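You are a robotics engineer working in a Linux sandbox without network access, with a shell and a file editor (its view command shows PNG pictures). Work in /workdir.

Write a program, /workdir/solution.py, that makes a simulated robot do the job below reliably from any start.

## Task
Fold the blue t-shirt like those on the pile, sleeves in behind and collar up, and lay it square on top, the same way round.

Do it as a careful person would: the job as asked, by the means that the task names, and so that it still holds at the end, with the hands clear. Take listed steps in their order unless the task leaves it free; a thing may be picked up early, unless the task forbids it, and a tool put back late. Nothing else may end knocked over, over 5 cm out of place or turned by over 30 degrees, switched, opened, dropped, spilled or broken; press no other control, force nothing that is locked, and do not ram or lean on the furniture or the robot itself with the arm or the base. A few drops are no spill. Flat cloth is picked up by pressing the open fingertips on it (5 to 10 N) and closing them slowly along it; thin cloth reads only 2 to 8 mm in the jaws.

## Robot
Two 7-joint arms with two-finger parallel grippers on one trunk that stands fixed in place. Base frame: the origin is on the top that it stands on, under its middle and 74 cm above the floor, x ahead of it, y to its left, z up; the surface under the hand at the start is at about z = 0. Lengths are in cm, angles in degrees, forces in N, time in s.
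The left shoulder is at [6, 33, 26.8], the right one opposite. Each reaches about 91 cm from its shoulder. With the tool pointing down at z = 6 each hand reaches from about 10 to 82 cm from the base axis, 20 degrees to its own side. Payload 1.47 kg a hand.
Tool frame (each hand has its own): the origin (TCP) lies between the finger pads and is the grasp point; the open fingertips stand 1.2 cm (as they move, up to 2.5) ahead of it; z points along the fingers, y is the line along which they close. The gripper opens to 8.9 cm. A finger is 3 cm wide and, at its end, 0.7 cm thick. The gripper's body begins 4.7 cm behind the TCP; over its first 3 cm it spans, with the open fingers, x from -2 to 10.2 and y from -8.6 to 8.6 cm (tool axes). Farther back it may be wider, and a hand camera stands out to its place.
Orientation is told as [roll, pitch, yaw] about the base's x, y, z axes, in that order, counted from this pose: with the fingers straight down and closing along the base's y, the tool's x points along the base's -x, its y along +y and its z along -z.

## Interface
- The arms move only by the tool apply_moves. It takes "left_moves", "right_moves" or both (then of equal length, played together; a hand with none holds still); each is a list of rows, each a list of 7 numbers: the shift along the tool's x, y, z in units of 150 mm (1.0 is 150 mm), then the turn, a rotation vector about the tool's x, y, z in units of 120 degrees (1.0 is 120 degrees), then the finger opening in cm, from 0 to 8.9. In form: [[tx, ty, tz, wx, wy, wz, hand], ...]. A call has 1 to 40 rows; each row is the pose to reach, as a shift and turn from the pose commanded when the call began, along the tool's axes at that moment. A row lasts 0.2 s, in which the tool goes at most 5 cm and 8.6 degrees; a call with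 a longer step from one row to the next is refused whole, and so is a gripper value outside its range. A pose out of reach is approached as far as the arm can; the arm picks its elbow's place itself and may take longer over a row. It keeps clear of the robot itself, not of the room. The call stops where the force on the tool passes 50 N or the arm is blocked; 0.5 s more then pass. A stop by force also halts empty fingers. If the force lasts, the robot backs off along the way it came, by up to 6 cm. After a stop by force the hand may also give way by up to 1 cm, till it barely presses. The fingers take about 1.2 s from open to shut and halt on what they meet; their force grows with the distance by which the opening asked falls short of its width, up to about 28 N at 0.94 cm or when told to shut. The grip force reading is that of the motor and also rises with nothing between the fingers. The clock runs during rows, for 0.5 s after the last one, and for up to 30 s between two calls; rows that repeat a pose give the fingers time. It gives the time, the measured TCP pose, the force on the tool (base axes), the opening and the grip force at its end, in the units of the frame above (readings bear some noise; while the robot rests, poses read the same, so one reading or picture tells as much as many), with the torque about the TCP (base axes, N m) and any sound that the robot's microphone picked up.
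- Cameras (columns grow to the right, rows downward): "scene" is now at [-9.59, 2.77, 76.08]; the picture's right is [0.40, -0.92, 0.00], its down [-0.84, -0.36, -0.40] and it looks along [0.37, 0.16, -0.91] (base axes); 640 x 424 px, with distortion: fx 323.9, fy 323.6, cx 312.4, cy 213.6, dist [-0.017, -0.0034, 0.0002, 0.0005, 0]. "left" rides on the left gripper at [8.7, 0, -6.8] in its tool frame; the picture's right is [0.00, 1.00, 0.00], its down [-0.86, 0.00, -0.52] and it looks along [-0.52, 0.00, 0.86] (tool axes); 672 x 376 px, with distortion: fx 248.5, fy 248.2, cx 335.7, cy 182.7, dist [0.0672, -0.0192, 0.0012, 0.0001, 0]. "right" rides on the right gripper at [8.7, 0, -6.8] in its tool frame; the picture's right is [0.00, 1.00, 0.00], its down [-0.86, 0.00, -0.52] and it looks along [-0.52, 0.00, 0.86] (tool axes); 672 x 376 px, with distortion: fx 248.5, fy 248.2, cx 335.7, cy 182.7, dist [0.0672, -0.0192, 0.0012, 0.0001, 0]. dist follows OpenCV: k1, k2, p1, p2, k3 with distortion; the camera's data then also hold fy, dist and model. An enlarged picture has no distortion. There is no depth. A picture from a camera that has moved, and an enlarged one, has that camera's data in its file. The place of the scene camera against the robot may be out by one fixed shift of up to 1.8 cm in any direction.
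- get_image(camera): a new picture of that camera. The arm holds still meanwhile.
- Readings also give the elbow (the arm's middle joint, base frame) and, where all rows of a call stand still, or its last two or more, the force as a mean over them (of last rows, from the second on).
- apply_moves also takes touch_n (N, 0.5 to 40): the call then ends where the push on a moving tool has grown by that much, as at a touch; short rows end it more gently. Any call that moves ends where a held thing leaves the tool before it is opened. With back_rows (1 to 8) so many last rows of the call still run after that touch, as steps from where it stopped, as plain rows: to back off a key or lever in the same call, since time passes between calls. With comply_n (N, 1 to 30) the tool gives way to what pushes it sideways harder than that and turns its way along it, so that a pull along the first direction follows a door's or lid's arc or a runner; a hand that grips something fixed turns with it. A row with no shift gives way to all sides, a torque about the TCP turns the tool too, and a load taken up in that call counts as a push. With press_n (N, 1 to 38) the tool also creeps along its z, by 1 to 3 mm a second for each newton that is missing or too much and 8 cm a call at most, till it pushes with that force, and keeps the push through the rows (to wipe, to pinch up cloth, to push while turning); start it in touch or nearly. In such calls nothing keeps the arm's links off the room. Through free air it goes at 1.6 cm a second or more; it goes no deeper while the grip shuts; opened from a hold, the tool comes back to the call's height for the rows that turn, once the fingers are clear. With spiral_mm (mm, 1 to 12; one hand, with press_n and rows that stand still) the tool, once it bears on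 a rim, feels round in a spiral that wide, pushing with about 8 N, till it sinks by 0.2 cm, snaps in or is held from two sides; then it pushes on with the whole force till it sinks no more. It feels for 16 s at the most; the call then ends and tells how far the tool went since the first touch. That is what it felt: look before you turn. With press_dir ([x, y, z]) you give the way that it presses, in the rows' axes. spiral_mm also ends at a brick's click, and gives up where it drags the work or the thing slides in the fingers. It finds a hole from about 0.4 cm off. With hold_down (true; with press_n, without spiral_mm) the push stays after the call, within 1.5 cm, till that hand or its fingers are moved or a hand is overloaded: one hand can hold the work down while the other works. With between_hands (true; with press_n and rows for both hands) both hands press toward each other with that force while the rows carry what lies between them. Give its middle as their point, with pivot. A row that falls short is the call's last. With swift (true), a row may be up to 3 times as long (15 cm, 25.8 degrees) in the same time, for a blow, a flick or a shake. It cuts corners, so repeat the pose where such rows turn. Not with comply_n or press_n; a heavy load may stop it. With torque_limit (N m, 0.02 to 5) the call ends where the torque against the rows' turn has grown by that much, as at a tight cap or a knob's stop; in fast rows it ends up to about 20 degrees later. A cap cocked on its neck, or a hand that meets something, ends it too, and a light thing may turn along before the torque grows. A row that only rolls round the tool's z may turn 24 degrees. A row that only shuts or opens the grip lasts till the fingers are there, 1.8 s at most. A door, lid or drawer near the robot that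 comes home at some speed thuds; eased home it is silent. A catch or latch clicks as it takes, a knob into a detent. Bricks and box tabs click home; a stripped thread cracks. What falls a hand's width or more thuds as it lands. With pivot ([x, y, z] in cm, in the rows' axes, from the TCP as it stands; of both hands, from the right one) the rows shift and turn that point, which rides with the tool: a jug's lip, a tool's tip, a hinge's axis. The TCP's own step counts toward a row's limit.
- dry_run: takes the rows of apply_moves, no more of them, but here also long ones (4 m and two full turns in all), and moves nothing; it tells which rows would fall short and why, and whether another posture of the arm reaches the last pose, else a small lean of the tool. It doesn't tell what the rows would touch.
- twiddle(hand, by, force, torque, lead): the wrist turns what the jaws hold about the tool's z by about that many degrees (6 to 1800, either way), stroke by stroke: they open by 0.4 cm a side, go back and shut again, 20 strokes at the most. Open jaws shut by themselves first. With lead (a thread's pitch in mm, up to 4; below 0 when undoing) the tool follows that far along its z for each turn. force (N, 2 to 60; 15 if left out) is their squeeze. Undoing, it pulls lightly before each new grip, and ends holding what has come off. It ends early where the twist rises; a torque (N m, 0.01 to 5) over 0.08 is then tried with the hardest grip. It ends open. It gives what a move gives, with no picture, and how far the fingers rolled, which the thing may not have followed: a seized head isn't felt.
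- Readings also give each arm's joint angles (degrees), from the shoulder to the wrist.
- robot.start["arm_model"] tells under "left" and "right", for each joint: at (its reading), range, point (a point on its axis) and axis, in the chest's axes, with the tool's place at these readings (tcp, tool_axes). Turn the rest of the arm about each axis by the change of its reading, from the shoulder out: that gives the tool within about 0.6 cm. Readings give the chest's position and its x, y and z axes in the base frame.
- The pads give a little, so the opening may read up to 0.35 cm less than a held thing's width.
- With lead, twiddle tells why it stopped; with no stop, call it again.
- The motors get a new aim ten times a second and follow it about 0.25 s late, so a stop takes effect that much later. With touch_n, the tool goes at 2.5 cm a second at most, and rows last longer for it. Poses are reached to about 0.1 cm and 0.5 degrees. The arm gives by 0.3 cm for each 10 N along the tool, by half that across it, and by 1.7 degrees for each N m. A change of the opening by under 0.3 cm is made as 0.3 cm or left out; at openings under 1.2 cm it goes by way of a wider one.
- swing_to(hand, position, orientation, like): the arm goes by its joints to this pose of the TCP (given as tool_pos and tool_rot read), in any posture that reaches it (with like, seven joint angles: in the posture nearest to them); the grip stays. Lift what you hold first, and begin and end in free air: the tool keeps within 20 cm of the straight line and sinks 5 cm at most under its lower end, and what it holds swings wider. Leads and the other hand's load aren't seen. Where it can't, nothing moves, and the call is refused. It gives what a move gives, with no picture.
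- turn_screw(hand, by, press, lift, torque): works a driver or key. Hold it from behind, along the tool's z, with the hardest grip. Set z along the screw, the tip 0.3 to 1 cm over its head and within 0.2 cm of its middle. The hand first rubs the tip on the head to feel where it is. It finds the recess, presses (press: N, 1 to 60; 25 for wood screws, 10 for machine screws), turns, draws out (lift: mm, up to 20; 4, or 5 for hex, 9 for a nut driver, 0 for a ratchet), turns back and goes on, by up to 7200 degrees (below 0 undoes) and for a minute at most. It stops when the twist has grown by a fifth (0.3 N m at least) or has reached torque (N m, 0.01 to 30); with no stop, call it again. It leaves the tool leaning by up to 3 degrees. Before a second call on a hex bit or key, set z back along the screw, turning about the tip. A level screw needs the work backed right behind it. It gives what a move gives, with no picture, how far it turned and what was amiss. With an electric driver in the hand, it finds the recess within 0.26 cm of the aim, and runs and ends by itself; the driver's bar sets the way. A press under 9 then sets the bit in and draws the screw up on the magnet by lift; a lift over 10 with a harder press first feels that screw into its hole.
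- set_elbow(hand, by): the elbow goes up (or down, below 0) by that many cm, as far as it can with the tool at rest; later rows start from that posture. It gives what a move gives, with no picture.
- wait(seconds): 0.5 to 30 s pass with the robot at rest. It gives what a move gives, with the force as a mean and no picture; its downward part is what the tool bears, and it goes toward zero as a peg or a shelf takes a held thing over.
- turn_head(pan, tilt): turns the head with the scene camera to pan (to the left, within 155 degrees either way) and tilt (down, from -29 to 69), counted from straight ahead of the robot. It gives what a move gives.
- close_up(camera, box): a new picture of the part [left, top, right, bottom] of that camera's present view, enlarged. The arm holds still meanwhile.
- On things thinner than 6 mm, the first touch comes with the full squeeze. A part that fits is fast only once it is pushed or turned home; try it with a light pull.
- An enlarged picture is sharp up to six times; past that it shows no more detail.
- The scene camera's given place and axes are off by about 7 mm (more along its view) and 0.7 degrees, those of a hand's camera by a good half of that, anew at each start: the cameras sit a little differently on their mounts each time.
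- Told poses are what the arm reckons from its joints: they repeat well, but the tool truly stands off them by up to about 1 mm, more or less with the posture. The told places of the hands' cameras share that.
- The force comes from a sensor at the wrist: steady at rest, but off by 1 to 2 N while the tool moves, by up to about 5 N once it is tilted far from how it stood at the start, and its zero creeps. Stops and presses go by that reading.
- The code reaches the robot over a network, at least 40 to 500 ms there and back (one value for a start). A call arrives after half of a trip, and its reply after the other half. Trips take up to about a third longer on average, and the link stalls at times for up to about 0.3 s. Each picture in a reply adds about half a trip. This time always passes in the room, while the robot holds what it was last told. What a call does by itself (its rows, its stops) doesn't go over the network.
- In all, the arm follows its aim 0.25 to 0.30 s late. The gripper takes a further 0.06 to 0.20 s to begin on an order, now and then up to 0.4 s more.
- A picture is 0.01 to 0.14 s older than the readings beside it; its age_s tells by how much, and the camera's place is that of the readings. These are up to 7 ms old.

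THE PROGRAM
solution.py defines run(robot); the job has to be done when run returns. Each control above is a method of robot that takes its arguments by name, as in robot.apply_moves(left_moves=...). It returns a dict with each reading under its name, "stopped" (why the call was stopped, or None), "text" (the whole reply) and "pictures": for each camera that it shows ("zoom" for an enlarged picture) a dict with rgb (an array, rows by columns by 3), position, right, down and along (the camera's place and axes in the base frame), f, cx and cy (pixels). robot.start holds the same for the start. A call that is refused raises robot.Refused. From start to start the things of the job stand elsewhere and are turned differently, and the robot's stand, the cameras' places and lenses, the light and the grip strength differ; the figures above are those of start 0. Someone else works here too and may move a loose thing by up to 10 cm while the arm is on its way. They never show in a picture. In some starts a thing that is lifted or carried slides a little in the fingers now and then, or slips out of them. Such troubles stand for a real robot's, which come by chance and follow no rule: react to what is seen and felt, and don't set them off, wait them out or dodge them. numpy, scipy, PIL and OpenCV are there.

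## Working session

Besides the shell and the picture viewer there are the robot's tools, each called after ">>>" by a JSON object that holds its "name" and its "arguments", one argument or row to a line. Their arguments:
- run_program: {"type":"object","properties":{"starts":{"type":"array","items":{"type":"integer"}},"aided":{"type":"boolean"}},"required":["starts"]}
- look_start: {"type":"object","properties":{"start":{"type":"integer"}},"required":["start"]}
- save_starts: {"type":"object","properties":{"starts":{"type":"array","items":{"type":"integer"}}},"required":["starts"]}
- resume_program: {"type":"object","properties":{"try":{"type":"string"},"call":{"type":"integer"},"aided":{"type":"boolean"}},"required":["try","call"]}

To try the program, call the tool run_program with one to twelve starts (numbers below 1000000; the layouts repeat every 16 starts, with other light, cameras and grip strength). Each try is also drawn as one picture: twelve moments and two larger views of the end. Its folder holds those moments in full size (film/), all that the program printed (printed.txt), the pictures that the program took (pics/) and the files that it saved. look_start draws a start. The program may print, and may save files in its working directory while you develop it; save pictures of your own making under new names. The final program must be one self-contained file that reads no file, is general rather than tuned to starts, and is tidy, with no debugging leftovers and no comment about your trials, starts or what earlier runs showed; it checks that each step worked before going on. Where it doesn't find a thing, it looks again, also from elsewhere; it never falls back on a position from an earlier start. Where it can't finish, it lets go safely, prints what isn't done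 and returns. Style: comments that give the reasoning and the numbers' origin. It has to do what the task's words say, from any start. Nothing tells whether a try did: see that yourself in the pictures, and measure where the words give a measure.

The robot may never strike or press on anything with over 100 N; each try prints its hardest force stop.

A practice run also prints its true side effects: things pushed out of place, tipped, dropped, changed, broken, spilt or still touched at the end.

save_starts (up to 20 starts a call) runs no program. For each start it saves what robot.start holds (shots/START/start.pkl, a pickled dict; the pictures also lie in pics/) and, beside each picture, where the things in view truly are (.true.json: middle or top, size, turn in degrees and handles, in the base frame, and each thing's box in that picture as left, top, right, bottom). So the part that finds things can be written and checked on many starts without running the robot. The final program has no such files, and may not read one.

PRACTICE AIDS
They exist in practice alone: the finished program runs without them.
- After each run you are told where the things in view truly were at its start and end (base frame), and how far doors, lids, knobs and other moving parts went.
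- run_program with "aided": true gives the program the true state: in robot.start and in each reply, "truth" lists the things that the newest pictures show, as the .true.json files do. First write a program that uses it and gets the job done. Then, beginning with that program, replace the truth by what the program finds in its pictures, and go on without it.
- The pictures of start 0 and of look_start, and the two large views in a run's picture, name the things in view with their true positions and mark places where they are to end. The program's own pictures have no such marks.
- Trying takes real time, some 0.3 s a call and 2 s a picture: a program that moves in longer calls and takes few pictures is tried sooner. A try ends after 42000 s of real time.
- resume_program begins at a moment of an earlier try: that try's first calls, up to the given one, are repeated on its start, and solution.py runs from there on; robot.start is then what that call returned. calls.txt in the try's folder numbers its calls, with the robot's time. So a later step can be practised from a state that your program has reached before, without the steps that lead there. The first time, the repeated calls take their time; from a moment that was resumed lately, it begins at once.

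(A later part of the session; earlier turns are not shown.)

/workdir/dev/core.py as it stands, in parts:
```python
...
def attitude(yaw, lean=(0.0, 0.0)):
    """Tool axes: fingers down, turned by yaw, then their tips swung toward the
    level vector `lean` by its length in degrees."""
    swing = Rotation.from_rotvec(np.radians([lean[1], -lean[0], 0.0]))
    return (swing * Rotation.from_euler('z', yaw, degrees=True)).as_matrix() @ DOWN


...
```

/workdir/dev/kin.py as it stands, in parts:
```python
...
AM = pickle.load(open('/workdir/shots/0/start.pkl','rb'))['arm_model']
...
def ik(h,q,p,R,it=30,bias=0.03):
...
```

>>> {"name": "run_program", "arguments": {
  "starts": [0,1,2,3,4,5,8,14],
  "aided": true
}}

```text
start 0: the program ran to its end; ended at 192 s after 88 calls; force stops 0; side effects: none; picture: runs/015_start0/film.png
truly, at the start (base frame, cm): blue t-shirt middle [29.4, 14.8, 0.8], its own corners (two of the hem, then the upper outer ends) [[41.3, -8.5, 1.6], [46.5, 27.2, 1.6], [20.6, 43.6, 0.3], [17.8, 2.8, 0.9]], the middle of its top edge [10.5, 13.8, 0.6], 55% lying open
truly, at the end (base frame, cm): blue t-shirt middle [35.5, 65.4, 3.4], its own corners (two of the hem, then the upper outer ends) [[31.5, 42.0, 0.3], [38.0, 55.1, 0.1], [34.0, 91.3, 0.3], [33.1, 49.9, 1.7]], the middle of its top edge [21.0, 77.9, 4.1], 40% lying open; folded blue t-shirt middle [27.3, 77.0, 2.9], turned 72.0 degrees; folded blue t-shirt middle [26.6, 75.9, 0.9], turned 70.0 degrees

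start 1: the program ran to its end; ended at 189 s after 84 calls; force stops 0; side effects: none; picture: runs/015_start1/film.png
truly, at the start (base frame, cm): blue t-shirt middle [27.6, -5.7, 0.8], its own corners (two of the hem, then the upper outer ends) [[46.4, -23.9, 1.6], [39.9, 11.5, 1.6], [10.1, 18.8, 0.3], [20.5, -20.8, 0.9]], the middle of its top edge [10.0, -12.7, 0.6], 55% lying open
truly, at the end (base frame, cm): blue t-shirt middle [23.9, 53.8, 4.5], its own corners (two of the hem, then the upper outer ends) [[11.9, 44.7, 4.0], [35.3, 35.1, 0.2], [28.7, 71.1, 0.1], [21.9, 49.0, 4.2]], the middle of its top edge [2.6, 59.8, 4.1], 38% lying open; folded blue t-shirt middle [18.6, 57.5, 2.9], turned 81.0 degrees

start 2: the program ran to its end; ended at 191 s after 87 calls; force stops 0; side effects: none; picture: runs/015_start2/film.png
truly, at the start (base frame, cm): blue t-shirt middle [31.8, 4.5, 0.8], its own corners (two of the hem, then the upper outer ends) [[49.5, -14.8, 1.6], [45.1, 21.0, 1.6], [15.7, 30.0, 0.3], [23.8, -10.1, 0.9]], the middle of its top edge [13.8, -1.4, 0.6], 55% lying open; folded blue t-shirt middle [23.0, 59.2, 2.9], turned 85.0 degrees
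truly, at the end (base frame, cm): blue t-shirt middle [28.9, 59.7, 5.2], its own corners (two of the hem, then the upper outer ends) [[41.4, 46.6, 4.3], [14.7, 73.6, 4.1], [26.1, 63.4, 4.8], [28.6, 34.7, 0.1]], the middle of its top edge [15.3, 63.2, 4.1], 32% lying open; folded blue t-shirt middle [23.6, 60.6, 2.9], turned 86.0 degrees; folded blue t-shirt middle [22.7, 60.4, 0.9], turned 84.0 degrees

start 3: the program ran to its end; ended at 219 s after 82 calls; force stops 0; side effects: none; picture: runs/015_start3/film.png
truly, at the start (base frame, cm): blue t-shirt middle [30.1, -3.5, 0.8], its own corners (two of the hem, then the upper outer ends) [[51.4, -18.8, 1.6], [39.8, 15.4, 1.6], [9.2, 18.2, 0.3], [25.3, -19.4, 0.9]], the middle of its top edge [13.7, -13.0, 0.6], 55% lying open
truly, at the end (base frame, cm): blue t-shirt middle [42.0, 57.2, 5.1], its own corners (two of the hem, then the upper outer ends) [[41.5, 42.7, 2.1], [32.1, 71.4, 2.8], [37.1, 62.3, 4.0], [46.0, 40.4, 1.9]], the middle of its top edge [21.2, 58.1, 4.1], 34% lying open; folded blue t-shirt middle [36.7, 56.7, 2.9], turned 89.0 degrees; folded blue t-shirt middle [35.1, 56.6, 0.9], turned 86.0 degrees

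start 4: the program crashed; ended at 163 s after 67 calls; force stops 0; side effects: staff pile was pushed out of place; picture: runs/015_start4/film.png
truly, at the start (base frame, cm): blue t-shirt middle [33.6, 11.5, 0.8], its own corners (two of the hem, then the upper outer ends) [[52.2, -6.9, 1.6], [46.1, 28.6, 1.6], [16.4, 36.3, 0.3], [26.3, -3.4, 0.9]], the middle of its top edge [15.9, 4.8, 0.6], 55% lying open; folded blue t-shirt middle [31.3, 64.1, 2.9], turned 95.0 degrees; folded blue t-shirt middle [29.8, 63.0, 0.9], turned 93.0 degrees
truly, at the end (base frame, cm): blue t-shirt middle [40.1, 43.3, 4.9], its own corners (two of the hem, then the upper outer ends) [[40.3, 40.6, 4.1], [26.6, 56.0, 2.4], [36.3, 53.4, 4.0], [35.7, 27.1, 0.7]], the middle of its top edge [20.5, 40.2, 4.1], 35% lying open; folded blue t-shirt middle [35.4, 42.3, 2.9], turned 96.0 degrees; folded blue t-shirt middle [33.9, 41.2, 0.9], turned 93.0 degrees
Traceback (most recent call last):
  File "solution.py", line 526, in run
    job.carry(mask if not MOCK else rect_mask((38, -12, -90), 36.5, 28), pile)
    ~~~~~~~~~^^^^^^^^^^^^^^^^^^^^^^^^^^^^^^^^^^^^^^^^^^^^^^^^^^^^^^^^^^^^^^^^^
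  File "solution.py", line 456, in carry
    self.back_off(opening=opening)
    ~~~~~~~~~~~~~^^^^^^^^^^^^^^^^^
  File "solution.py", line 386, in back_off
    self.go({h: (None, None, opening) for h in hands}, {h: (arms.at(h) - 8 * arms.axes(h)[:, 2],) for h in hands})
    ~~~~~~~^^^^^^^^^^^^^^^^^^^^^^^^^^^^^^^^^^^^^^^^^^^^^^^^^^^^^^^^^^^^^^^^^^^^^^^^^^^^^^^^^^^^^^^^^^^^^^^^^^^^^^^
  File "solution.py", line 252, in go
    raise Trouble('a move ended early: ' + why + ' '.join(l for l in self.arms.state['text'].split('\n') if 'out of reach' in l))
<run_path>.Trouble: a move ended early: stopped in row 3 (left hand): the arm was blocked (forearm on something outside); the commanded pose is now the measured one

start 5: the program crashed; ended at 172 s after 73 calls; force stops 1, the hardest at 174 N; side effects: staff pile was pushed out of place; staff pile was pushed out of place; staff tee is still touched; picture: runs/015_start5/film.png
truly, at the start (base frame, cm): blue t-shirt middle [33.3, 12.5, 0.8], its own corners (two of the hem, then the upper outer ends) [[50.9, -6.9, 1.6], [46.6, 28.9, 1.6], [17.4, 38.1, 0.3], [25.2, -2.1, 0.9]], the middle of its top edge [15.3, 6.6, 0.6], 55% lying open; folded blue t-shirt middle [31.6, 62.3, 2.9], turned 85.0 degrees; folded blue t-shirt middle [29.9, 62.6, 0.9], turned 82.0 degrees
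truly, at the end (base frame, cm): blue t-shirt middle [41.7, 41.1, 3.0], its own corners (two of the hem, then the upper outer ends) [[38.3, 23.3, 0.6], [50.5, 37.9, 0.2], [30.3, 67.6, 1.6], [35.1, 36.1, 4.7]], the middle of its top edge [18.7, 45.1, 2.1], 46% lying open; folded blue t-shirt middle [30.9, 53.2, 0.9], turned 83.0 degrees; folded blue t-shirt middle [39.7, 51.4, 3.1], turned 93.0 degrees
Traceback (most recent call last):
  File "solution.py", line 533, in run
    job.push_pile(p, side, by)
    ~~~~~~~~~~~~~^^^^^^^^^^^^^
  File "solution.py", line 307, in push_pile
    self.go({'left': pose('left', *at(-3.0, 1.9))})
    ~~~~~~~^^^^^^^^^^^^^^^^^^^^^^^^^^^^^^^^^^^^^^^^
  File "solution.py", line 252, in go
    raise Trouble('a move ended early: ' + why + ' '.join(l for l in self.arms.state['text'].split('\n') if 'out of reach' in l))
<run_path>.Trouble: a move ended early: stopped in row 3 (left hand): the force on the tool passed its limit at 174 N (the readings are from after the stop); the commanded pose is now the measured one

start 8: the program crashed; ended at 155 s after 65 calls; force stops 0; side effects: staff pile was pushed out of place; staff tee is still touched; picture: runs/015_start8/film.png
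truly, at the start (base frame, cm): blue t-shirt middle [31.7, -3.1, 0.8], its own corners (two of the hem, then the upper outer ends) [[46.4, -24.8, 1.6], [47.3, 11.2, 1.6], [19.6, 24.4, 0.3], [21.7, -16.4, 0.9]], the middle of its top edge [13.1, -6.4, 0.6], 55% lying open; folded blue t-shirt middle [22.3, 58.4, 2.9], turned 108.0 degrees
truly, at the end (base frame, cm): blue t-shirt middle [42.2, 33.4, 5.2], its own corners (two of the hem, then the upper outer ends) [[38.6, 16.3, 0.6], [44.4, 23.1, 2.6], [34.7, 44.5, 4.0], [44.3, 29.5, 6.0]], the middle of its top edge [26.3, 36.5, 4.2], 31% lying open; folded blue t-shirt middle [36.1, 39.2, 2.9], turned 107.0 degrees; folded blue t-shirt middle [34.9, 38.5, 0.9], turned 105.0 degrees
Traceback (most recent call last):
  File "solution.py", line 526, in run
    job.carry(mask if not MOCK else rect_mask((38, -12, -90), 36.5, 28), pile)
    ~~~~~~~~~^^^^^^^^^^^^^^^^^^^^^^^^^^^^^^^^^^^^^^^^^^^^^^^^^^^^^^^^^^^^^^^^^
  File "solution.py", line 449, in carry
    self.go(over(l / 2, 4 + hang), over(end + 9 - back / 2, 17.5, pitch * 0.6), over(end - back, 9.5, pitch), over(end, 8.2, pitch * 0.5, rows=2), smooth=3)
    ~~~~~~~^^^^^^^^^^^^^^^^^^^^^^^^^^^^^^^^^^^^^^^^^^^^^^^^^^^^^^^^^^^^^^^^^^^^^^^^^^^^^^^^^^^^^^^^^^^^^^^^^^^^^^^^^^^^^^^^^^^^^^^^^^^^^^^^^^^^^^^^^^^^^^^^^
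  File "solution.py", line 252, in go
    raise Trouble('a move ended early: ' + why + ' '.join(l for l in self.arms.state['text'].split('\n') if 'out of reach' in l))
<run_path>.Trouble: a move ended early: stopped in row 12 (left hand): the arm was blocked (forearm on something outside); the commanded pose is now the measured one

start 14: the program ran to its end; ended at 190 s after 84 calls; force stops 0; side effects: staff pile was pushed out of place; picture: runs/015_start14/film.png
truly, at the start (base frame, cm): blue t-shirt middle [31.8, 17.0, 0.8], its own corners (two of the hem, then the upper outer ends) [[48.0, -3.5, 1.6], [46.3, 32.5, 1.6], [17.7, 43.7, 0.3], [22.8, 3.0, 0.9]], the middle of its top edge [13.4, 12.4, 0.6], 55% lying open
truly, at the end (base frame, cm): blue t-shirt middle [28.6, 64.8, 3.8], its own corners (two of the hem, then the upper outer ends) [[34.2, 49.1, 0.3], [33.1, 50.1, 0.5], [12.9, 81.7, 2.7], [33.4, 66.9, 6.0]], the middle of its top edge [8.4, 56.5, 4.1], 37% lying open; folded blue t-shirt middle [18.9, 68.1, 2.9], turned 128.0 degrees
```

```bash
cd /workdir; ls runs/015_start0/pics | tr '\n' ' '; for s in 0 1 2 3 4 5 8 14; do echo "== $s"; grep -E "^(collar|taut|strip|packet)" runs/015_start$s/log.txt | cut -c1-42 | tr '\n' ';'; echo; grep -E "^(home|goal|placed \[|end \[)" runs/015_start$s/log.txt | cut -c1-150; grep -E "^pinch" runs/015_start$s/log.txt | grep -oE " w[0-9.]+" | tr '\n' ' '; done
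```

```text
000_left.json 000_left.png 000_right.json 000_right.png 000_scene.json 000_scene.png 006_left.json 006_left.png 007_right.json 007_right.png 016_left.json 016_left.png 017_right.json 017_right.png 029_left.json 029_left.png 030_right.json 030_right.png 031_zoom.json 031_zoom.png 045_left.json 045_left.png 046_right.json 046_right.png 047_zoom.json 047_zoom.png 054_scene.json 054_scene.png 059_zoom.json 059_zoom.png 062_left.json 062_left.png 064_left.json 064_left.png 072_left.json 072_left.png 074_left.json 074_left.png 075_right.json 075_right.png 076_zoom.json 076_zoom.png 086_scene.json 086_scene.png 088_scene.json 088_scene.png 092_left.json 092_left.png 093_zoom.json 093_zoom.png 108_left.json 108_left.png 110_left.json 110_left.png 111_zoom.json 111_zoom.png == 0
collar [31.1  0.7  3.1] 0.22 t=29/394 [42,;collar [14.4 -1.7 -2.6] 0.22 t=56/1142 [42;taut 59.4 t=73/1539 [43, 27, 54] F[-1.1, -;strip [ 39.1  -1.5 -90. ] 70.2 27.5 t=86/1;packet [ 39.2  -6.8 -90. ] 36.2 34.2 t=133;
home [ 26.9  75.2 -16.1] 34.9 27.6 [([26.3, 74.7], 74.0), ([24.9, 74.0], 71.0)]
goal [ 37.3  47.  -16.1] got [ 36.9  47.7 -16.6] 35.0 27.7 [([36.4, 47.2], 73.0), ([34.9, 46.5], 71.0)]
placed [37.6 43.9 -1.4] 37.0 45.6 [([36.4, 47.2], 73.0), ([34.9, 46.5], 71.0)]
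end [ 30.8  67.7 -19.8] 45.8 44.7 [([27.3, 77.0], 72.0), ([26.6, 75.9], 70.0)]
 w0.56  w0.47  w0.31  w0.65  w0.37  w0.40  w0.37  w0.47  w0.37  w0.31 == 1
collar [28.6  0.6  0.3] 0.29 t=32/391 [42,;collar [14.8 -2.3 -0.1] 0.38 t=60/904 [42,;taut 61.1 t=80/1522 [43, 28, 54] F[0.1, -2;strip [ 38.9  -1.5 -90. ] 69.8 28.0 t=94/1;packet [ 38.8  -7.1 -90. ] 36.0 32.8 t=134;
home [19.  57.4 -7.1] 35.3 28.3 [([18.9, 57.6], 82.0)]
goal [36.6 44.8 -7.1] got [35.6 46.  -9.8] 35.5 28.1 [([35.8, 46.0], 79.0), ([34.0, 46.3], 77.0)]
placed [ 37.5  44.7 -13.3] 40.3 35.4 [([35.8, 46.0], 79.0), ([34.0, 46.3], 77.0)]
end [ 21.   56.  -10.4] 41.4 36.4 [([18.6, 57.5], 81.0)]
 w0.71  w0.71  w0.32  w0.48  w0.48  w0.43  w0.60  w0.60  w0.43  w0.48 == 2
collar [29.3  0.4  0. ] 0.20 t=32/373 [42,;collar [15.4 -3.  -0.4] 0.34 t=59/867 [42,;taut 59.4 t=78/1529 [43, 27, 54] F[-0.1, -;strip [ 38.5  -2.  -91.2] 68.0 28.5 t=92/1;packet [ 36.6  -8.6 -90. ] 36.5 35.0 t=133;
home [23.6 58.9 -4.8] 34.8 27.6 [([23.0, 59.2], 85.0)]
goal [36.4 44.2 -4.8] got [35.2 44.7 -4.5] 34.9 27.7 [([34.7, 45.0], 85.0), ([32.9, 45.4], 83.0)]
placed [36.2 41.4 -4.5] 35.9 39.4 [([34.7, 45.0], 85.0), ([32.9, 45.4], 83.0)]
end [ 24.4  56.8 -10.2] 35.7 38.8 [([23.6, 60.6], 86.0), ([22.7, 60.4], 84.0)]
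 w0.81  w0.81  w0.48  w0.33  w0.44  w0.36  w0.40  w0.52  w0.92  w0.52 == 3
collar [28.2  0.   1. ] 0.16 t=38/447 [42,;collar [14.5 -1.9 -2.6] 0.19 t=66/1098 [42;taut 61.7 t=86/1554 [43, 28, 54] F[0.0, -2;strip [ 38.3  -1.6 -89.5] 70.2 27.8 t=101/;packet [ 37.   -6.9 -90. ] 35.5 33.2 t=155;
home [36.9 56.2 -4.2] 35.2 28.1 [([37.1, 55.6], 85.0), ([35.5, 55.9], 83.0)]
goal [36.3 44.1 -4.2] got [36.7 45.  -3.2] 35.1 28.1 [([36.8, 44.4], 86.0), ([35.2, 44.7], 83.0)]
placed [37.3 44.   6.5] 37.1 37.3 [([36.8, 44.4], 86.0), ([35.2, 44.7], 83.0)]
end [37.2 56.2  9.6] 37.2 37.4 [([36.7, 56.7], 89.0), ([35.1, 56.6], 86.0)]
 w0.49  w0.72  w0.34  w0.34  w0.42  w0.42  w0.57  w0.34  w0.87  w0.34 == 4
collar [28.3 -2.3  2.5] 0.15 t=30/402 [42,;collar [14.6 -3.3 -1.2] 0.11 t=57/1053 [42;taut 60.2 t=77/1563 [43, 27, 54] F[-0.1, -;strip [ 38.6  -1.3 -92.4] 69.0 29.3 t=90/1;packet [ 37.1  -8.1 -90. ] 35.5 36.0 t=137;
home [32.2 64.4  4.7] 35.7 28.1 [([31.3, 64.1], 95.0), ([29.8, 63.0], 93.0)]
goal [36.4 41.8  4.7] got [36.3 42.6  5.2] 35.6 28.2 [([35.4, 42.3], 96.0), ([33.9, 41.2], 93.0)]
 w0.37  w0.67  w0.41  w0.41  w0.48  w0.37  w0.44  w0.33  w0.33  w0.70 == 5
collar [30.   0.2 -1.5] 0.17 t=29/351 [42,;collar [14.8 -4.6  0.4] 0.11 t=54/770 [42,;taut 63.1 t=74/1451 [43, 29, 54] F[0.0, -2;strip [ 37.9  -1.  -90. ] 68.8 28.5 t=87/1;packet [ 38.9  -5.9 -90. ] 36.0 40.0 t=132;
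home [32.  62.7 -4.8] 35.0 27.6 [([31.6, 62.3], 85.0), ([29.9, 62.6], 82.0)]
goal [36.4 44.2 -4.8] got [34.8 47.9 -7.4] 38.9 34.4 [([35.8, 44.3], 84.0), ([30.7, 52.5], 81.0)]
placed [36.8 42.1 -7.7] 43.0 46.9 [([35.8, 44.3], 84.0), ([30.7, 52.5], 81.0)]
 w0.72  w0.64  w0.36  w0.36  w0.52  w0.36  w0.24  w0.36  w0.60  w0.68 == 8
collar [29.   1.   0.4] 0.25 t=33/439 [42,;collar [14.9 -3.3 -0.4] 0.25 t=60/1037 [42;taut 61.8 t=77/1498 [43, 28, 54] F[-0.2, -;strip [ 38.5  -1.1 -90. ] 70.5 29.2 t=91/1;packet [ 37.   -6.4 -90. ] 36.5 37.2 t=135;
home [22.7 58.7 17.7] 35.1 27.8 [([22.3, 58.4], 108.0)]
goal [37.4 38.6 17.7] got [36.5 39.4 17.3] 35.3 27.9 [([36.1, 39.2], 107.0), ([34.9, 38.5], 105.0)]
 w0.70  w0.52  w0.44  w0.44  w0.37  w0.37  w0.30  w0.37  w0.44  w0.37 == 14
collar [28.8  1.2 -2.2] 0.20 t=32/476 [42,;collar [14.6 -2.3 -2.2] 0.25 t=57/1126 [42;taut 60.4 t=74/1543 [43, 27, 54] F[0.2, -2;strip [ 38.5  -1.5 -91.1] 68.9 28.0 t=87/1;packet [ 37.6  -8.1 -90. ] 36.5 29.5 t=136;
home [28.  70.9 21.9] 34.6 27.3 [([27.2, 70.3], 112.0), ([26.2, 70.0], 109.0)]
goal [37.8 37.5 21.9] got [37.6 38.1 22.2] 34.8 27.4 [([37.0, 37.6], 112.0), ([36.0, 37.3], 110.0)]
placed [40.8 33.1 30.5] 35.8 45.3 [([37.0, 37.6], 112.0), ([36.0, 37.3], 110.0)]
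end [25.8 64.  44.1] 34.0 47.9 [([18.9, 68.1], 128.0)]
 w0.65  w0.65  w0.36  w0.36  w0.40  w0.52  w0.36  w0.52  w0.49  w0.43 
```

```bash
cd /workdir && rm -f /tmp/m.png; cat dev/mont.py dev/o.py; f=""; for s in 0 1 2 3 4 5 8 14; do z=($(ls runs/015_start$s/pics/*_zoom.png)); f="$f ${z[3]}"; done; python3 dev/mont.py 3 0.8 $f; python3 -c "
from PIL import Image; print(Image.open('/tmp/m.png').size)"
```

```text
import sys, glob
from PIL import Image, ImageDraw
def mont(files, out, cols=3, scale=1.0):
    ims=[Image.open(f).convert('RGB') for f in files]
    w=int(max(i.size[0] for i in ims)*scale); h=int(max(i.size[1] for i in ims)*scale)
    W=Image.new('RGB',(w*min(cols,len(ims)),h*((len(ims)+cols-1)//cols)))
    for k,(i,f) in enumerate(zip(ims,files)):
        i=i.resize((int(i.size[0]*scale),int(i.size[1]*scale)),Image.LANCZOS)
        ImageDraw.Draw(i).text((3,3),f.split('/')[-1],fill=(255,255,0))
        W.paste(i,((k%cols)*w,(k//cols)*h))
    W.save(out)
if __name__=='__main__':
    cols=int(sys.argv[1]); scale=float(sys.argv[2]); mont(sys.argv[3:],'/tmp/m.png',cols,scale)
import sys; sys.path.insert(0,'/workdir/dev')
from vis import *
# usage: o.py cols z x0 x1 y0 y1 s files
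cols=int(sys.argv[1]); z,x0,x1,y0,y1,s=map(float,sys.argv[2:8]); ims=[]
for f in sys.argv[8:]:
    im=grid(ortho(load(f),z,x0,x1,y0,y1,s),x0,x1,y0,y1,s,10)
    cv2.putText(im,f.split('/')[-3].split('_')[-1]+' '+f.split('/')[-1][:3],(30,im.shape[0]-6),0,.5,(255,255,255),1); ims.append(im)
while len(ims)%cols: ims.append(ims[0]*0)
Image.fromarray(np.vstack([np.hstack(ims[i:i+cols]) for i in range(0,len(ims),cols)])).save('/tmp/m.png')
(1536, 1011)
```

View /tmp/m.png

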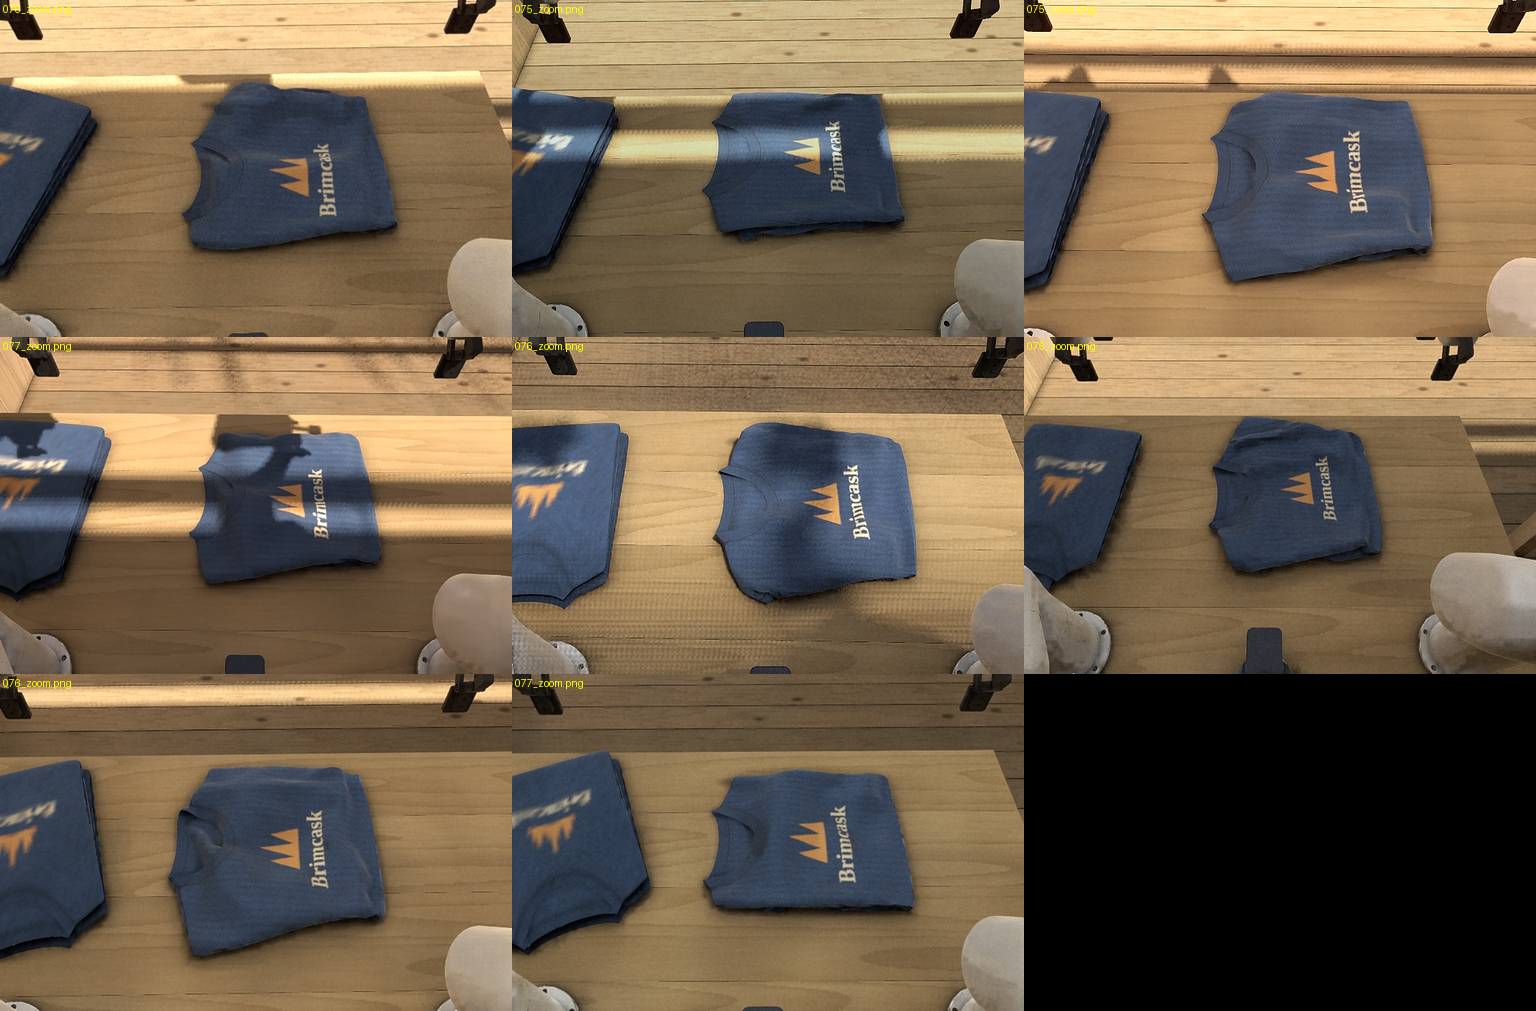

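```bash
cd /workdir && for s in 0 1 2 3 4 5 8 14; do echo "== $s"; grep -E "^(strip|top|packet|over)" runs/015_start$s/log.txt | sed -E 's/ t=.*ex-?[0-9]+ \[\[/ [[/' | cut -c1-170; done; rm /tmp/m.png; f=""; for s in 0 1 2 3 5 14; do z=($(ls runs/015_start$s/pics/*_zoom.png)); f="$f ${z[4]}"; done; python3 dev/mont.py 3 0.8 $f
```

```text
== 0
strip [ 39.1  -1.5 -90. ] 70.2 27.5 [[41.1, -33.1, 0.1], [50.9, -37.2, 0.2], [35.9, 15.8, 0.8], [40.7, 19.9, 0.1]] [36.7, 30.9, 0.2] 2.8
top [[38.7, 16.7, 0.2], [48.0, 10.4, 0.2], [47.5, 24.0, 2.8], [35.3, 21.8, 2.4]] [36.4, 32.1, 0.2] 29.8
packet [ 39.2  -6.8 -90. ] 36.2 34.2 [[38.3, 3.9, 0.9], [48.7, 1.4, 0.1], [46.9, 1.1, 1.8], [34.8, 1.8, 1.6]] [35.3, 8.1, 0.2] 4.1
over [[35.1, 18.9, 0.2], [45.4, 26.8, 0.1], [56.8, 64.4, 20.4], [50.3, 20.9, 10.3]] [49.8, 43.5, 27.4] 36.2
== 1
strip [ 38.9  -1.5 -90. ] 69.8 28.0 [[35.1, -35.1, 0.2], [47.3, -35.1, 0.6], [34.4, 16.8, 0.6], [41.0, 18.0, 0.2]] [38.8, 31.2, 0.2] 2.6
top [[33.2, 15.7, 0.2], [45.1, 14.3, 0.2], [35.8, 24.2, 7.5], [39.5, 20.9, 4.4]] [39.0, 30.0, 0.2] 29.9
packet [ 38.8  -7.1 -90. ] 36.0 32.8 [[32.2, 5.9, 0.4], [47.9, 5.1, 0.6], [37.0, -3.2, 1.5], [40.6, -1.5, 0.5]] [39.8, 8.4, 0.2] 3.9
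over [[47.9, 28.4, 25.7], [51.4, 20.8, 0.3], [57.3, 59.2, 13.7], [50.8, 36.1, 17.7]] [47.4, 45.2, 30.4] 35.3
== 2
strip [ 38.5  -2.  -91.2] 68.0 28.5 [[31.8, -35.1, 0.2], [46.9, -34.9, 1.1], [32.4, 17.9, 0.5], [40.8, 16.4, 0.1]] [37.6, 30.9, 0.2] 2.8
top [[30.6, 12.5, 0.2], [45.6, 11.7, 1.0], [36.7, 22.9, 2.9], [35.8, 18.7, 1.8]] [38.0, 31.2, 0.2] 28.7
packet [ 36.6  -8.6 -90. ] 36.5 35.0 [[26.0, 4.9, 1.3], [48.7, 2.3, 0.7], [41.8, -0.1, 1.4], [32.5, -1.2, 1.4]] [36.6, 8.6, 0.2] 4.3
over [[52.4, 30.4, 4.2], [53.7, 55.9, 31.6], [54.3, 47.1, 21.9], [58.2, 24.3, 15.5]] [48.7, 45.7, 26.8] 36.3
== 3
strip [ 38.3  -1.6 -89.5] 70.2 27.8 [[37.8, -34.9, 0.2], [49.4, -36.8, 0.2], [35.6, 16.3, 0.9], [43.0, 18.0, 0.1]] [37.0, 30.9, 0.2] 2.9
top [[36.3, 15.3, 0.2], [46.0, 11.9, 0.2], [35.4, 27.1, 7.1], [37.8, 23.4, 0.3]] [37.8, 32.0, 0.2] 27.8
packet [ 37.   -6.9 -90. ] 35.5 33.2 [[36.3, 0.3, 0.1], [45.3, -1.9, 0.2], [38.3, -3.4, 1.7], [36.0, 2.9, 1.5]] [37.3, 7.9, 0.2] 4.2
over [[40.6, 29.9, 2.4], [52.4, 57.8, 27.6], [54.2, 49.9, 24.4], [56.0, 27.2, 15.8]] [49.8, 45.3, 27.4] 35.6
== 4
strip [ 38.6  -1.3 -92.4] 69.0 29.3 [[29.7, -35.9, 0.2], [45.6, -34.6, 0.9], [34.2, 18.6, 0.5], [42.2, 16.0, 0.1]] [37.3, 30.5, 0.2] 2.8
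top [[31.9, 10.5, 0.2], [46.6, 11.0, 0.2], [39.4, 22.3, 1.7], [32.6, 23.2, 0.2]] [38.4, 30.5, 0.2] 28.6
packet [ 37.1  -8.1 -90. ] 35.5 36.0 [[31.3, 6.4, 0.7], [48.7, 3.2, 1.0], [44.0, 0.8, 1.1], [32.6, 1.9, 0.9]] [37.1, 8.6, 0.2] 5.0
over [[40.4, 40.6, 4.1], [48.5, 60.0, 29.0], [49.0, 56.1, 20.5], [55.3, 31.2, 21.0]] [48.4, 43.4, 27.1] 35.9
== 5
strip [ 37.9  -1.  -90. ] 68.8 28.5 [[31.3, -35.5, 0.2], [44.3, -34.7, 0.2], [33.6, 19.8, 0.5], [41.0, 16.0, 0.1]] [37.1, 31.3, 0.2] 2.9
top [[29.6, 12.1, 0.2], [41.1, 12.0, 0.1], [36.2, 23.4, 2.2], [35.2, 20.0, 3.0]] [38.3, 31.1, 0.2] 28.7
packet [ 38.9  -5.9 -90. ] 36.0 40.0 [[28.8, 6.2, 0.9], [48.5, 5.2, 0.1], [47.9, 6.1, 0.4], [33.0, 2.0, 1.7]] [35.9, 10.5, 0.2] 4.4
over [[36.8, 20.4, 0.9], [49.1, 34.7, 0.2], [51.2, 60.8, 26.6], [51.4, 34.8, 21.4]] [46.3, 43.1, 27.6] 35.5
== 8
strip [ 38.5  -1.1 -90. ] 70.5 29.2 [[38.0, -32.3, 0.2], [47.3, -35.7, 0.2], [35.6, 16.3, 1.0], [43.2, 20.4, 0.2]] [39.0, 31.7, 0.2] 2.9
top [[35.1, 15.6, 0.2], [44.7, 11.3, 0.2], [38.6, 24.5, 4.4], [34.7, 22.4, 0.3]] [39.7, 33.6, 0.2] 27.9
packet [ 37.   -6.4 -90. ] 36.5 37.2 [[35.9, 2.8, 0.1], [43.2, -0.8, 0.1], [41.1, -2.0, 1.9], [32.6, 4.7, 1.0]] [37.9, 11.4, 0.2] 4.3
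over [[38.6, 16.4, 0.6], [44.4, 23.3, 3.1], [48.7, 48.6, 26.0], [56.1, 33.6, 21.0]] [49.7, 43.7, 30.0] 36.6
== 14
strip [ 38.5  -1.5 -91.1] 68.9 28.0 [[35.3, -34.8, 0.2], [46.3, -34.2, 1.1], [34.5, 17.7, 0.5], [39.3, 17.6, 0.1]] [37.8, 31.0, 0.2] 2.7
top [[34.7, 9.8, 0.2], [45.3, 9.3, 1.1], [33.2, 22.1, 3.9], [37.9, 19.1, 2.3]] [38.7, 31.9, 0.2] 24.7
packet [ 37.6  -8.1 -90. ] 36.5 29.5 [[34.6, -3.7, 0.1], [44.6, -6.1, 0.3], [34.1, -3.6, 2.9], [37.7, -3.7, 1.4]] [36.6, 8.1, 0.2] 4.1
over [[46.4, 17.9, 0.4], [46.0, 18.6, 0.5], [44.3, 57.7, 18.3], [57.9, 39.2, 17.1]] [50.4, 43.3, 29.8] 37.5
```

View /tmp/m.png

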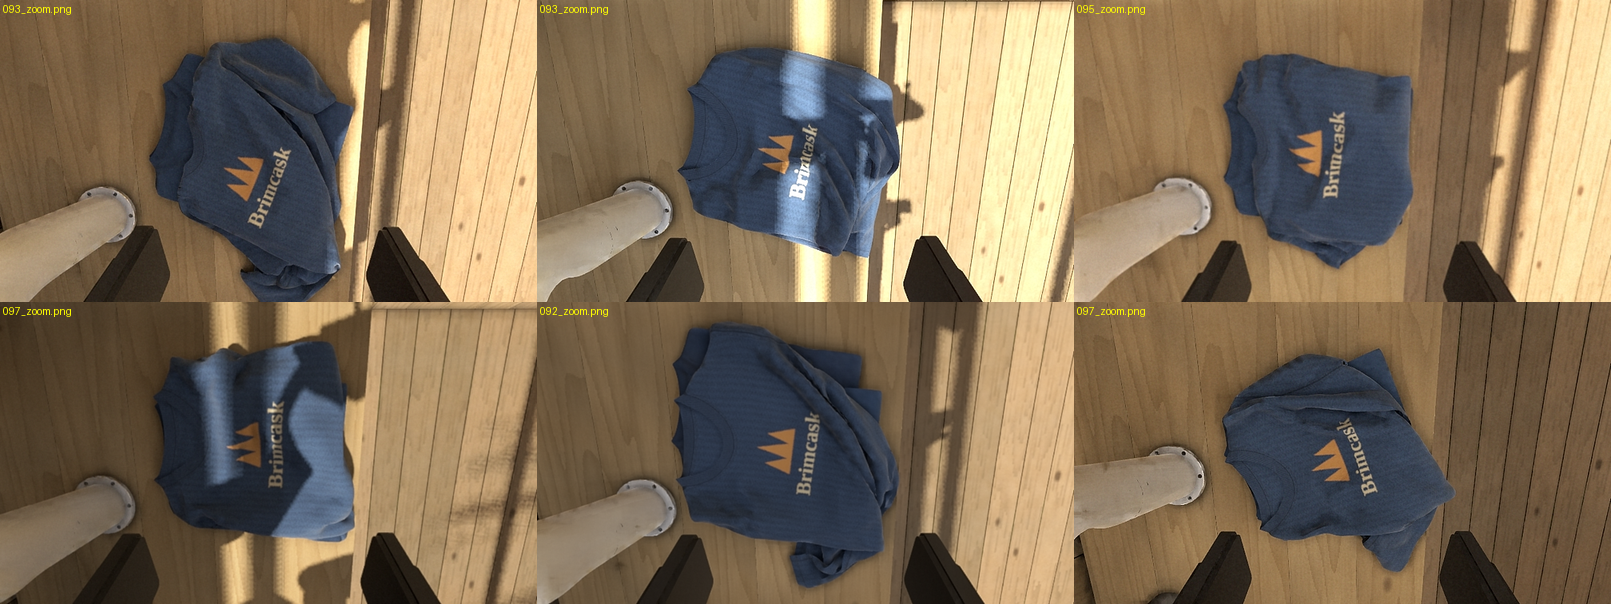

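```bash
cd /workdir
rm -f /tmp/m.png; f=""; for s in 0 1 2 3 4 5; do z=($(ls runs/015_start$s/pics/*_zoom.png)); f="$f ${z[0]}"; done; python3 dev/o.py 3 0.5 5 62 -42 36 6 $f
```

```text
(no output)
```

View /tmp/m.png

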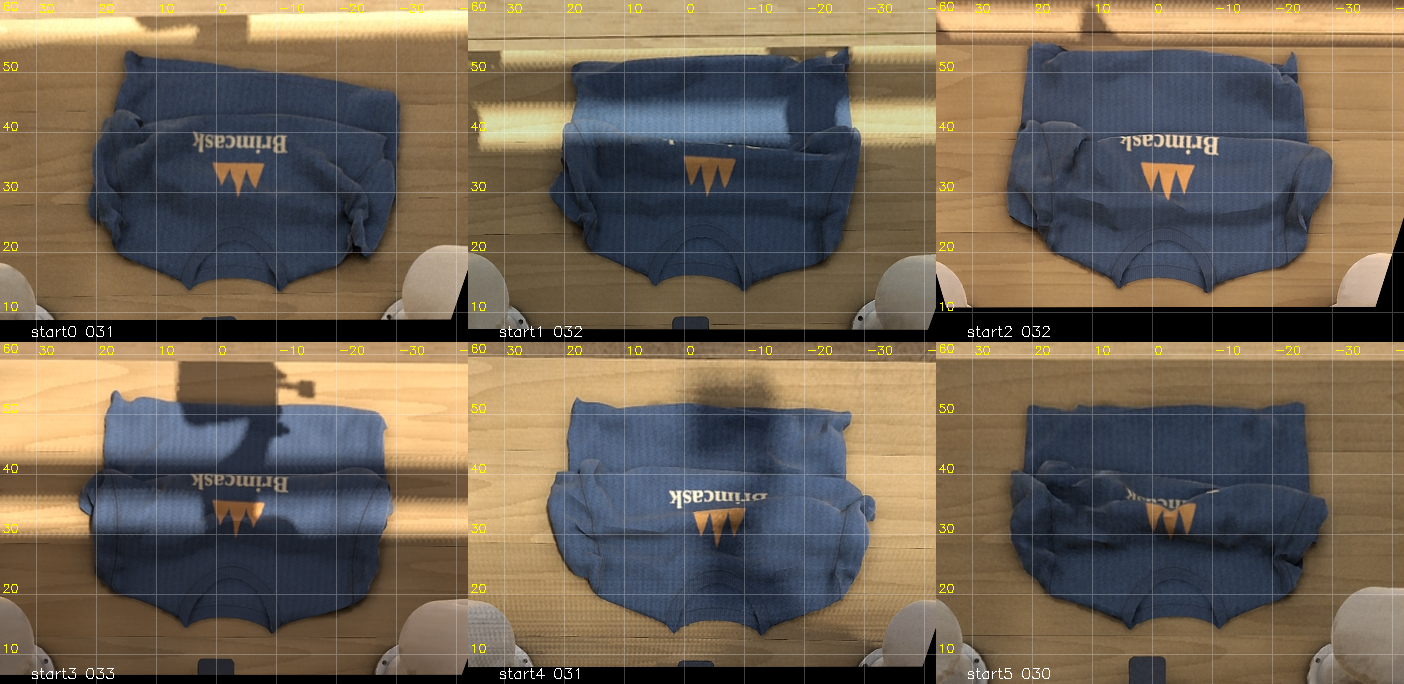

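```bash
cd /workdir && cat > /tmp/k1.py <<'E'
import sys; sys.path.insert(0,'/workdir/dev')
from kin import *
ns={}; exec(open('/workdir/dev/core.py').read(),ns); attitude=ns['attitude']; pose=ns['pose']
print(AM['left']['range'])
def path(h,pts):
    sg=1 if h=='left' else -1
    q=ik(h,[10,-20,0,115,0,90,100],np.array([42,27*sg,36.]),attitude(270 if sg>0 else 90),100)[0]
    cur=(np.array([42,27*sg,36.]),270 if sg>0 else 90,np.zeros(2)); out=[]
    for p,yaw,lean in pts:
        w=dict(e=0,a=0,ex=99)
        for f in np.linspace(0,1,9)[1:]:
            pp=cur[0]+f*(np.array(p)-cur[0]); q,e,a,P=ik(h,q,pp,attitude(cur[1]+f*(yaw-cur[1]),cur[2]+f*(np.array(lean)-cur[2])))
            w['e']=max(w['e'],e); w['a']=max(w['a'],a); w['ex']=min(w['ex'],P[3][0])
        cur=(np.array(p,float),yaw,np.array(lean,float)); out.append((w,q.round(),P[3].round(),P[5].round()))
    return out
for h,y in (('left',8),('right',-32)):
  for x in (26,22):
    for lean in [(0,0),(-20,0),(-40,0),(20,0),(40,0),(0,40),(0,-40),(0,70),(0,-70),(-20,50),(-20,-50)]:
        o=path(h,[((38,y,20),180,(0,0)),((42,y,50),180,(10,0)),((40,y,63),180,(20+lean[0]/2,lean[1]/2)),((x,y,62),180,lean)])[-1]
        print(h,x,lean,{k:round(v,1) for k,v in o[0].items()},o[1],o[2])
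E
python3 /tmp/k1.py | sed 's/np.float64//g'
```

```text
[[-175.0, 175.0], [-116.0, 118.0], [-175.0, 175.0], [-3.0, 181.0], [-175.0, 175.0], [-95.0, 178.0], [-175.0, 175.0]]
left 26 (0, 0) {'e': (0.0), 'a': (0.0), 'ex': (11.6)} [ 44.   7.   9.  32.  -2. 141.  52.] [12. 26. 55.]
left 26 (-20, 0) {'e': (3.6), 'a': (2.8), 'ex': (17.5)} [ 26.  22.  32.  17.  14. 154.  70.] [18. 24. 52.]
left 26 (-40, 0) {'e': (5.8), 'a': (4.3), 'ex': (17.2)} [  6.  39. 100.  26.   2. 149. 107.] [23. 26. 50.]
left 26 (20, 0) {'e': (0.0), 'a': (0.0), 'ex': (3.1)} [ 44. -15.  15.  66. -15. 117.  51.] [ 3. 34. 56.]
left 26 (40, 0) {'e': (0.0), 'a': (0.0), 'ex': (-2.9)} [ 42. -30.  20.  89. -25.  98.  53.] [-3. 39. 55.]
left 26 (0, 40) {'e': (3.9), 'a': (3.1), 'ex': (9.5)} [  95.   41. -101.   30.   -3.  152.  -11.] [ 9. 14. 50.]
left 26 (0, -40) {'e': (0.0), 'a': (0.0), 'ex': (-2.9)} [ 35. -32.  -5.  93.  31.  96.  40.] [-3. 40. 54.]
left 26 (0, 70) {'e': (2.7), 'a': (2.3), 'ex': (13.8)} [  81.   58. -125.   18.   -9.  148.  -47.] [14. 11. 45.]
left 26 (0, -70) {'e': (0.0), 'a': (0.0), 'ex': (-8.3)} [ 38. -49. -11. 121.  52.  72.  27.] [-8. 45. 50.]
left 26 (-20, 50) {'e': (7.0), 'a': (5.5), 'ex': (16.1)} [  73.   54. -132.   17.   -5.  164.  -64.] [16. 13. 47.]
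left 26 (-20, -50) {'e': (0.0), 'a': (0.0), 'ex': (-1.1)} [ 28. -27. -11.  95.  52. 106.  37.] [-1. 38. 55.]
left 22 (0, 0) {'e': (0.0), 'a': (0.0), 'ex': (8.4)} [ 46.  -1.  11.  44.   0. 137.  57.] [ 8. 29. 56.]
left 22 (-20, 0) {'e': (2.9), 'a': (2.4), 'ex': (16.7)} [ 26.  21.  43.  17.  12. 154.  79.] [17. 24. 53.]
left 22 (-40, 0) {'e': (4.9), 'a': (3.9), 'ex': (17.1)} [ 11.  35.  93.  23.   8. 150. 108.] [21. 25. 51.]
left 22 (20, 0) {'e': (0.0), 'a': (0.0), 'ex': (1.9)} [ 45. -18.  18.  68. -14. 119.  55.] [ 2. 35. 56.]
left 22 (40, 0) {'e': (0.0), 'a': (0.0), 'ex': (-3.8)} [ 43. -32.  24.  88. -24. 102.  56.] [-4. 39. 54.]
left 22 (0, 40) {'e': (3.3), 'a': (2.7), 'ex': (7.9)} [ 100.   41. -106.   29.   -4.  156.  -13.] [ 8. 14. 50.]
left 22 (0, -40) {'e': (0.0), 'a': (0.0), 'ex': (-4.9)} [ 36. -38.  -3.  97.  31.  96.  44.] [-5. 41. 53.]
left 22 (0, 70) {'e': (2.6), 'a': (2.2), 'ex': (11.6)} [  77.   54. -122.    4.  -17.  156.  -54.] [15. 13. 46.]
left 22 (0, -70) {'e': (0.0), 'a': (0.0), 'ex': (-10.4)} [ 38. -56.  -8. 125.  52.  71.  31.] [-10.  47.  48.]
left 22 (-20, 50) {'e': (6.5), 'a': (5.3), 'ex': (14.9)} [  74.   55. -144.   17.   -5.  165.  -77.] [15. 13. 47.]
left 22 (-20, -50) {'e': (0.0), 'a': (0.0), 'ex': (-3.8)} [ 30. -33.  -9. 100.  51. 105.  40.] [-4. 40. 54.]
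right 26 (0, 0) {'e': (0.0), 'a': (0.0), 'ex': (1.3)} [ 17. -20.  -7.  62.  -3. 138.   8.] [  1. -35.  56.]
right 26 (-20, 0) {'e': (0.0), 'a': (0.0), 'ex': (10.3)} [ 12.   4. -12.  33.   2. 163.   2.] [ 13. -33.  56.]
right 26 (-40, 0) {'e': (3.1), 'a': (2.6), 'ex': (17.3)} [  22.   42. -120.   20.  -28.  173. -132.] [ 24. -31.  50.]
right 26 (20, 0) {'e': (0.0), 'a': (0.0), 'ex': (-7.7)} [ 17. -39.  -3.  84.  -8. 116.  11.] [ -8. -38.  53.]
right 26 (40, 0) {'e': (0.0), 'a': (0.0), 'ex': (-14.7)} [ 17. -57.  -0. 104. -11.  94.  12.] [-15. -39.  47.]
right 26 (0, 40) {'e': (0.0), 'a': (0.0), 'ex': (-3.3)} [ 17. -30. -30.  81.  32. 128.  11.] [ -3. -39.  55.]
right 26 (0, -40) {'e': (0.0), 'a': (0.0), 'ex': (0.7)} [ 22. -20.  17.  75. -43. 141.   6.] [  1. -33.  56.]
right 26 (0, 70) {'e': (0.0), 'a': (0.0), 'ex': (-8.2)} [ 17. -40. -39. 103.  51. 117.  11.] [ -8. -41.  52.]
right 26 (0, -70) {'e': (0.0), 'a': (0.0), 'ex': (-1.2)} [ 24. -23.  25.  97. -65. 141.   4.] [ -1. -34.  56.]
right 26 (-20, 50) {'e': (0.0), 'a': (0.0), 'ex': (3.5)} [  5. -14. -36.  76.  52. 148.  11.] [  4. -36.  56.]
right 26 (-20, -50) {'e': (0.0), 'a': (0.0), 'ex': (6.6)} [ 31.  -7.  13.  71. -57. 157.  -3.] [  7. -31.  57.]
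right 22 (0, 0) {'e': (0.0), 'a': (0.0), 'ex': (-1.4)} [ 17. -26.  -5.  65.  -3. 140.  10.] [ -1. -36.  55.]
right 22 (-20, 0) {'e': (0.0), 'a': (0.0), 'ex': (7.3)} [ 15.  -8. -10.  48.   1. 160.   7.] [  7. -34.  57.]
right 22 (-40, 0) {'e': (2.4), 'a': (2.2), 'ex': (15.0)} [ 61.  17. -85.  40. -18. 174. -47.] [ 15. -28.  55.]
right 22 (20, 0) {'e': (0.0), 'a': (0.0), 'ex': (-9.5)} [ 17. -43.  -1.  84.  -7. 119.  12.] [-10. -38.  52.]
right 22 (40, 0) {'e': (0.0), 'a': (0.0), 'ex': (-16.1)} [ 16. -61.   1. 103. -10.  99.  12.] [-16. -39.  46.]
right 22 (0, 40) {'e': (0.0), 'a': (0.0), 'ex': (-6.1)} [ 17. -36. -28.  84.  31. 129.  14.] [ -6. -39.  53.]
right 22 (0, -40) {'e': (0.0), 'a': (0.0), 'ex': (-1.6)} [ 22. -24.  19.  78. -42. 144.   7.] [ -2. -34.  56.]
right 22 (0, 70) {'e': (0.0), 'a': (0.0), 'ex': (-11.0)} [ 15. -47. -37. 107.  50. 118.  14.] [-11. -41.  50.]
right 22 (0, -70) {'e': (0.0), 'a': (0.0), 'ex': (-3.4)} [ 25. -27.  27. 100. -63. 144.   3.] [ -3. -35.  55.]
right 22 (-20, 50) {'e': (0.0), 'a': (0.0), 'ex': (-0.3)} [  7. -21. -34.  81.  50. 147.  14.] [ -0. -37.  56.]
right 22 (-20, -50) {'e': (0.0), 'a': (0.0), 'ex': (4.1)} [ 31. -13.  15.  75. -54. 160.  -0.] [  4. -33.  57.]
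```

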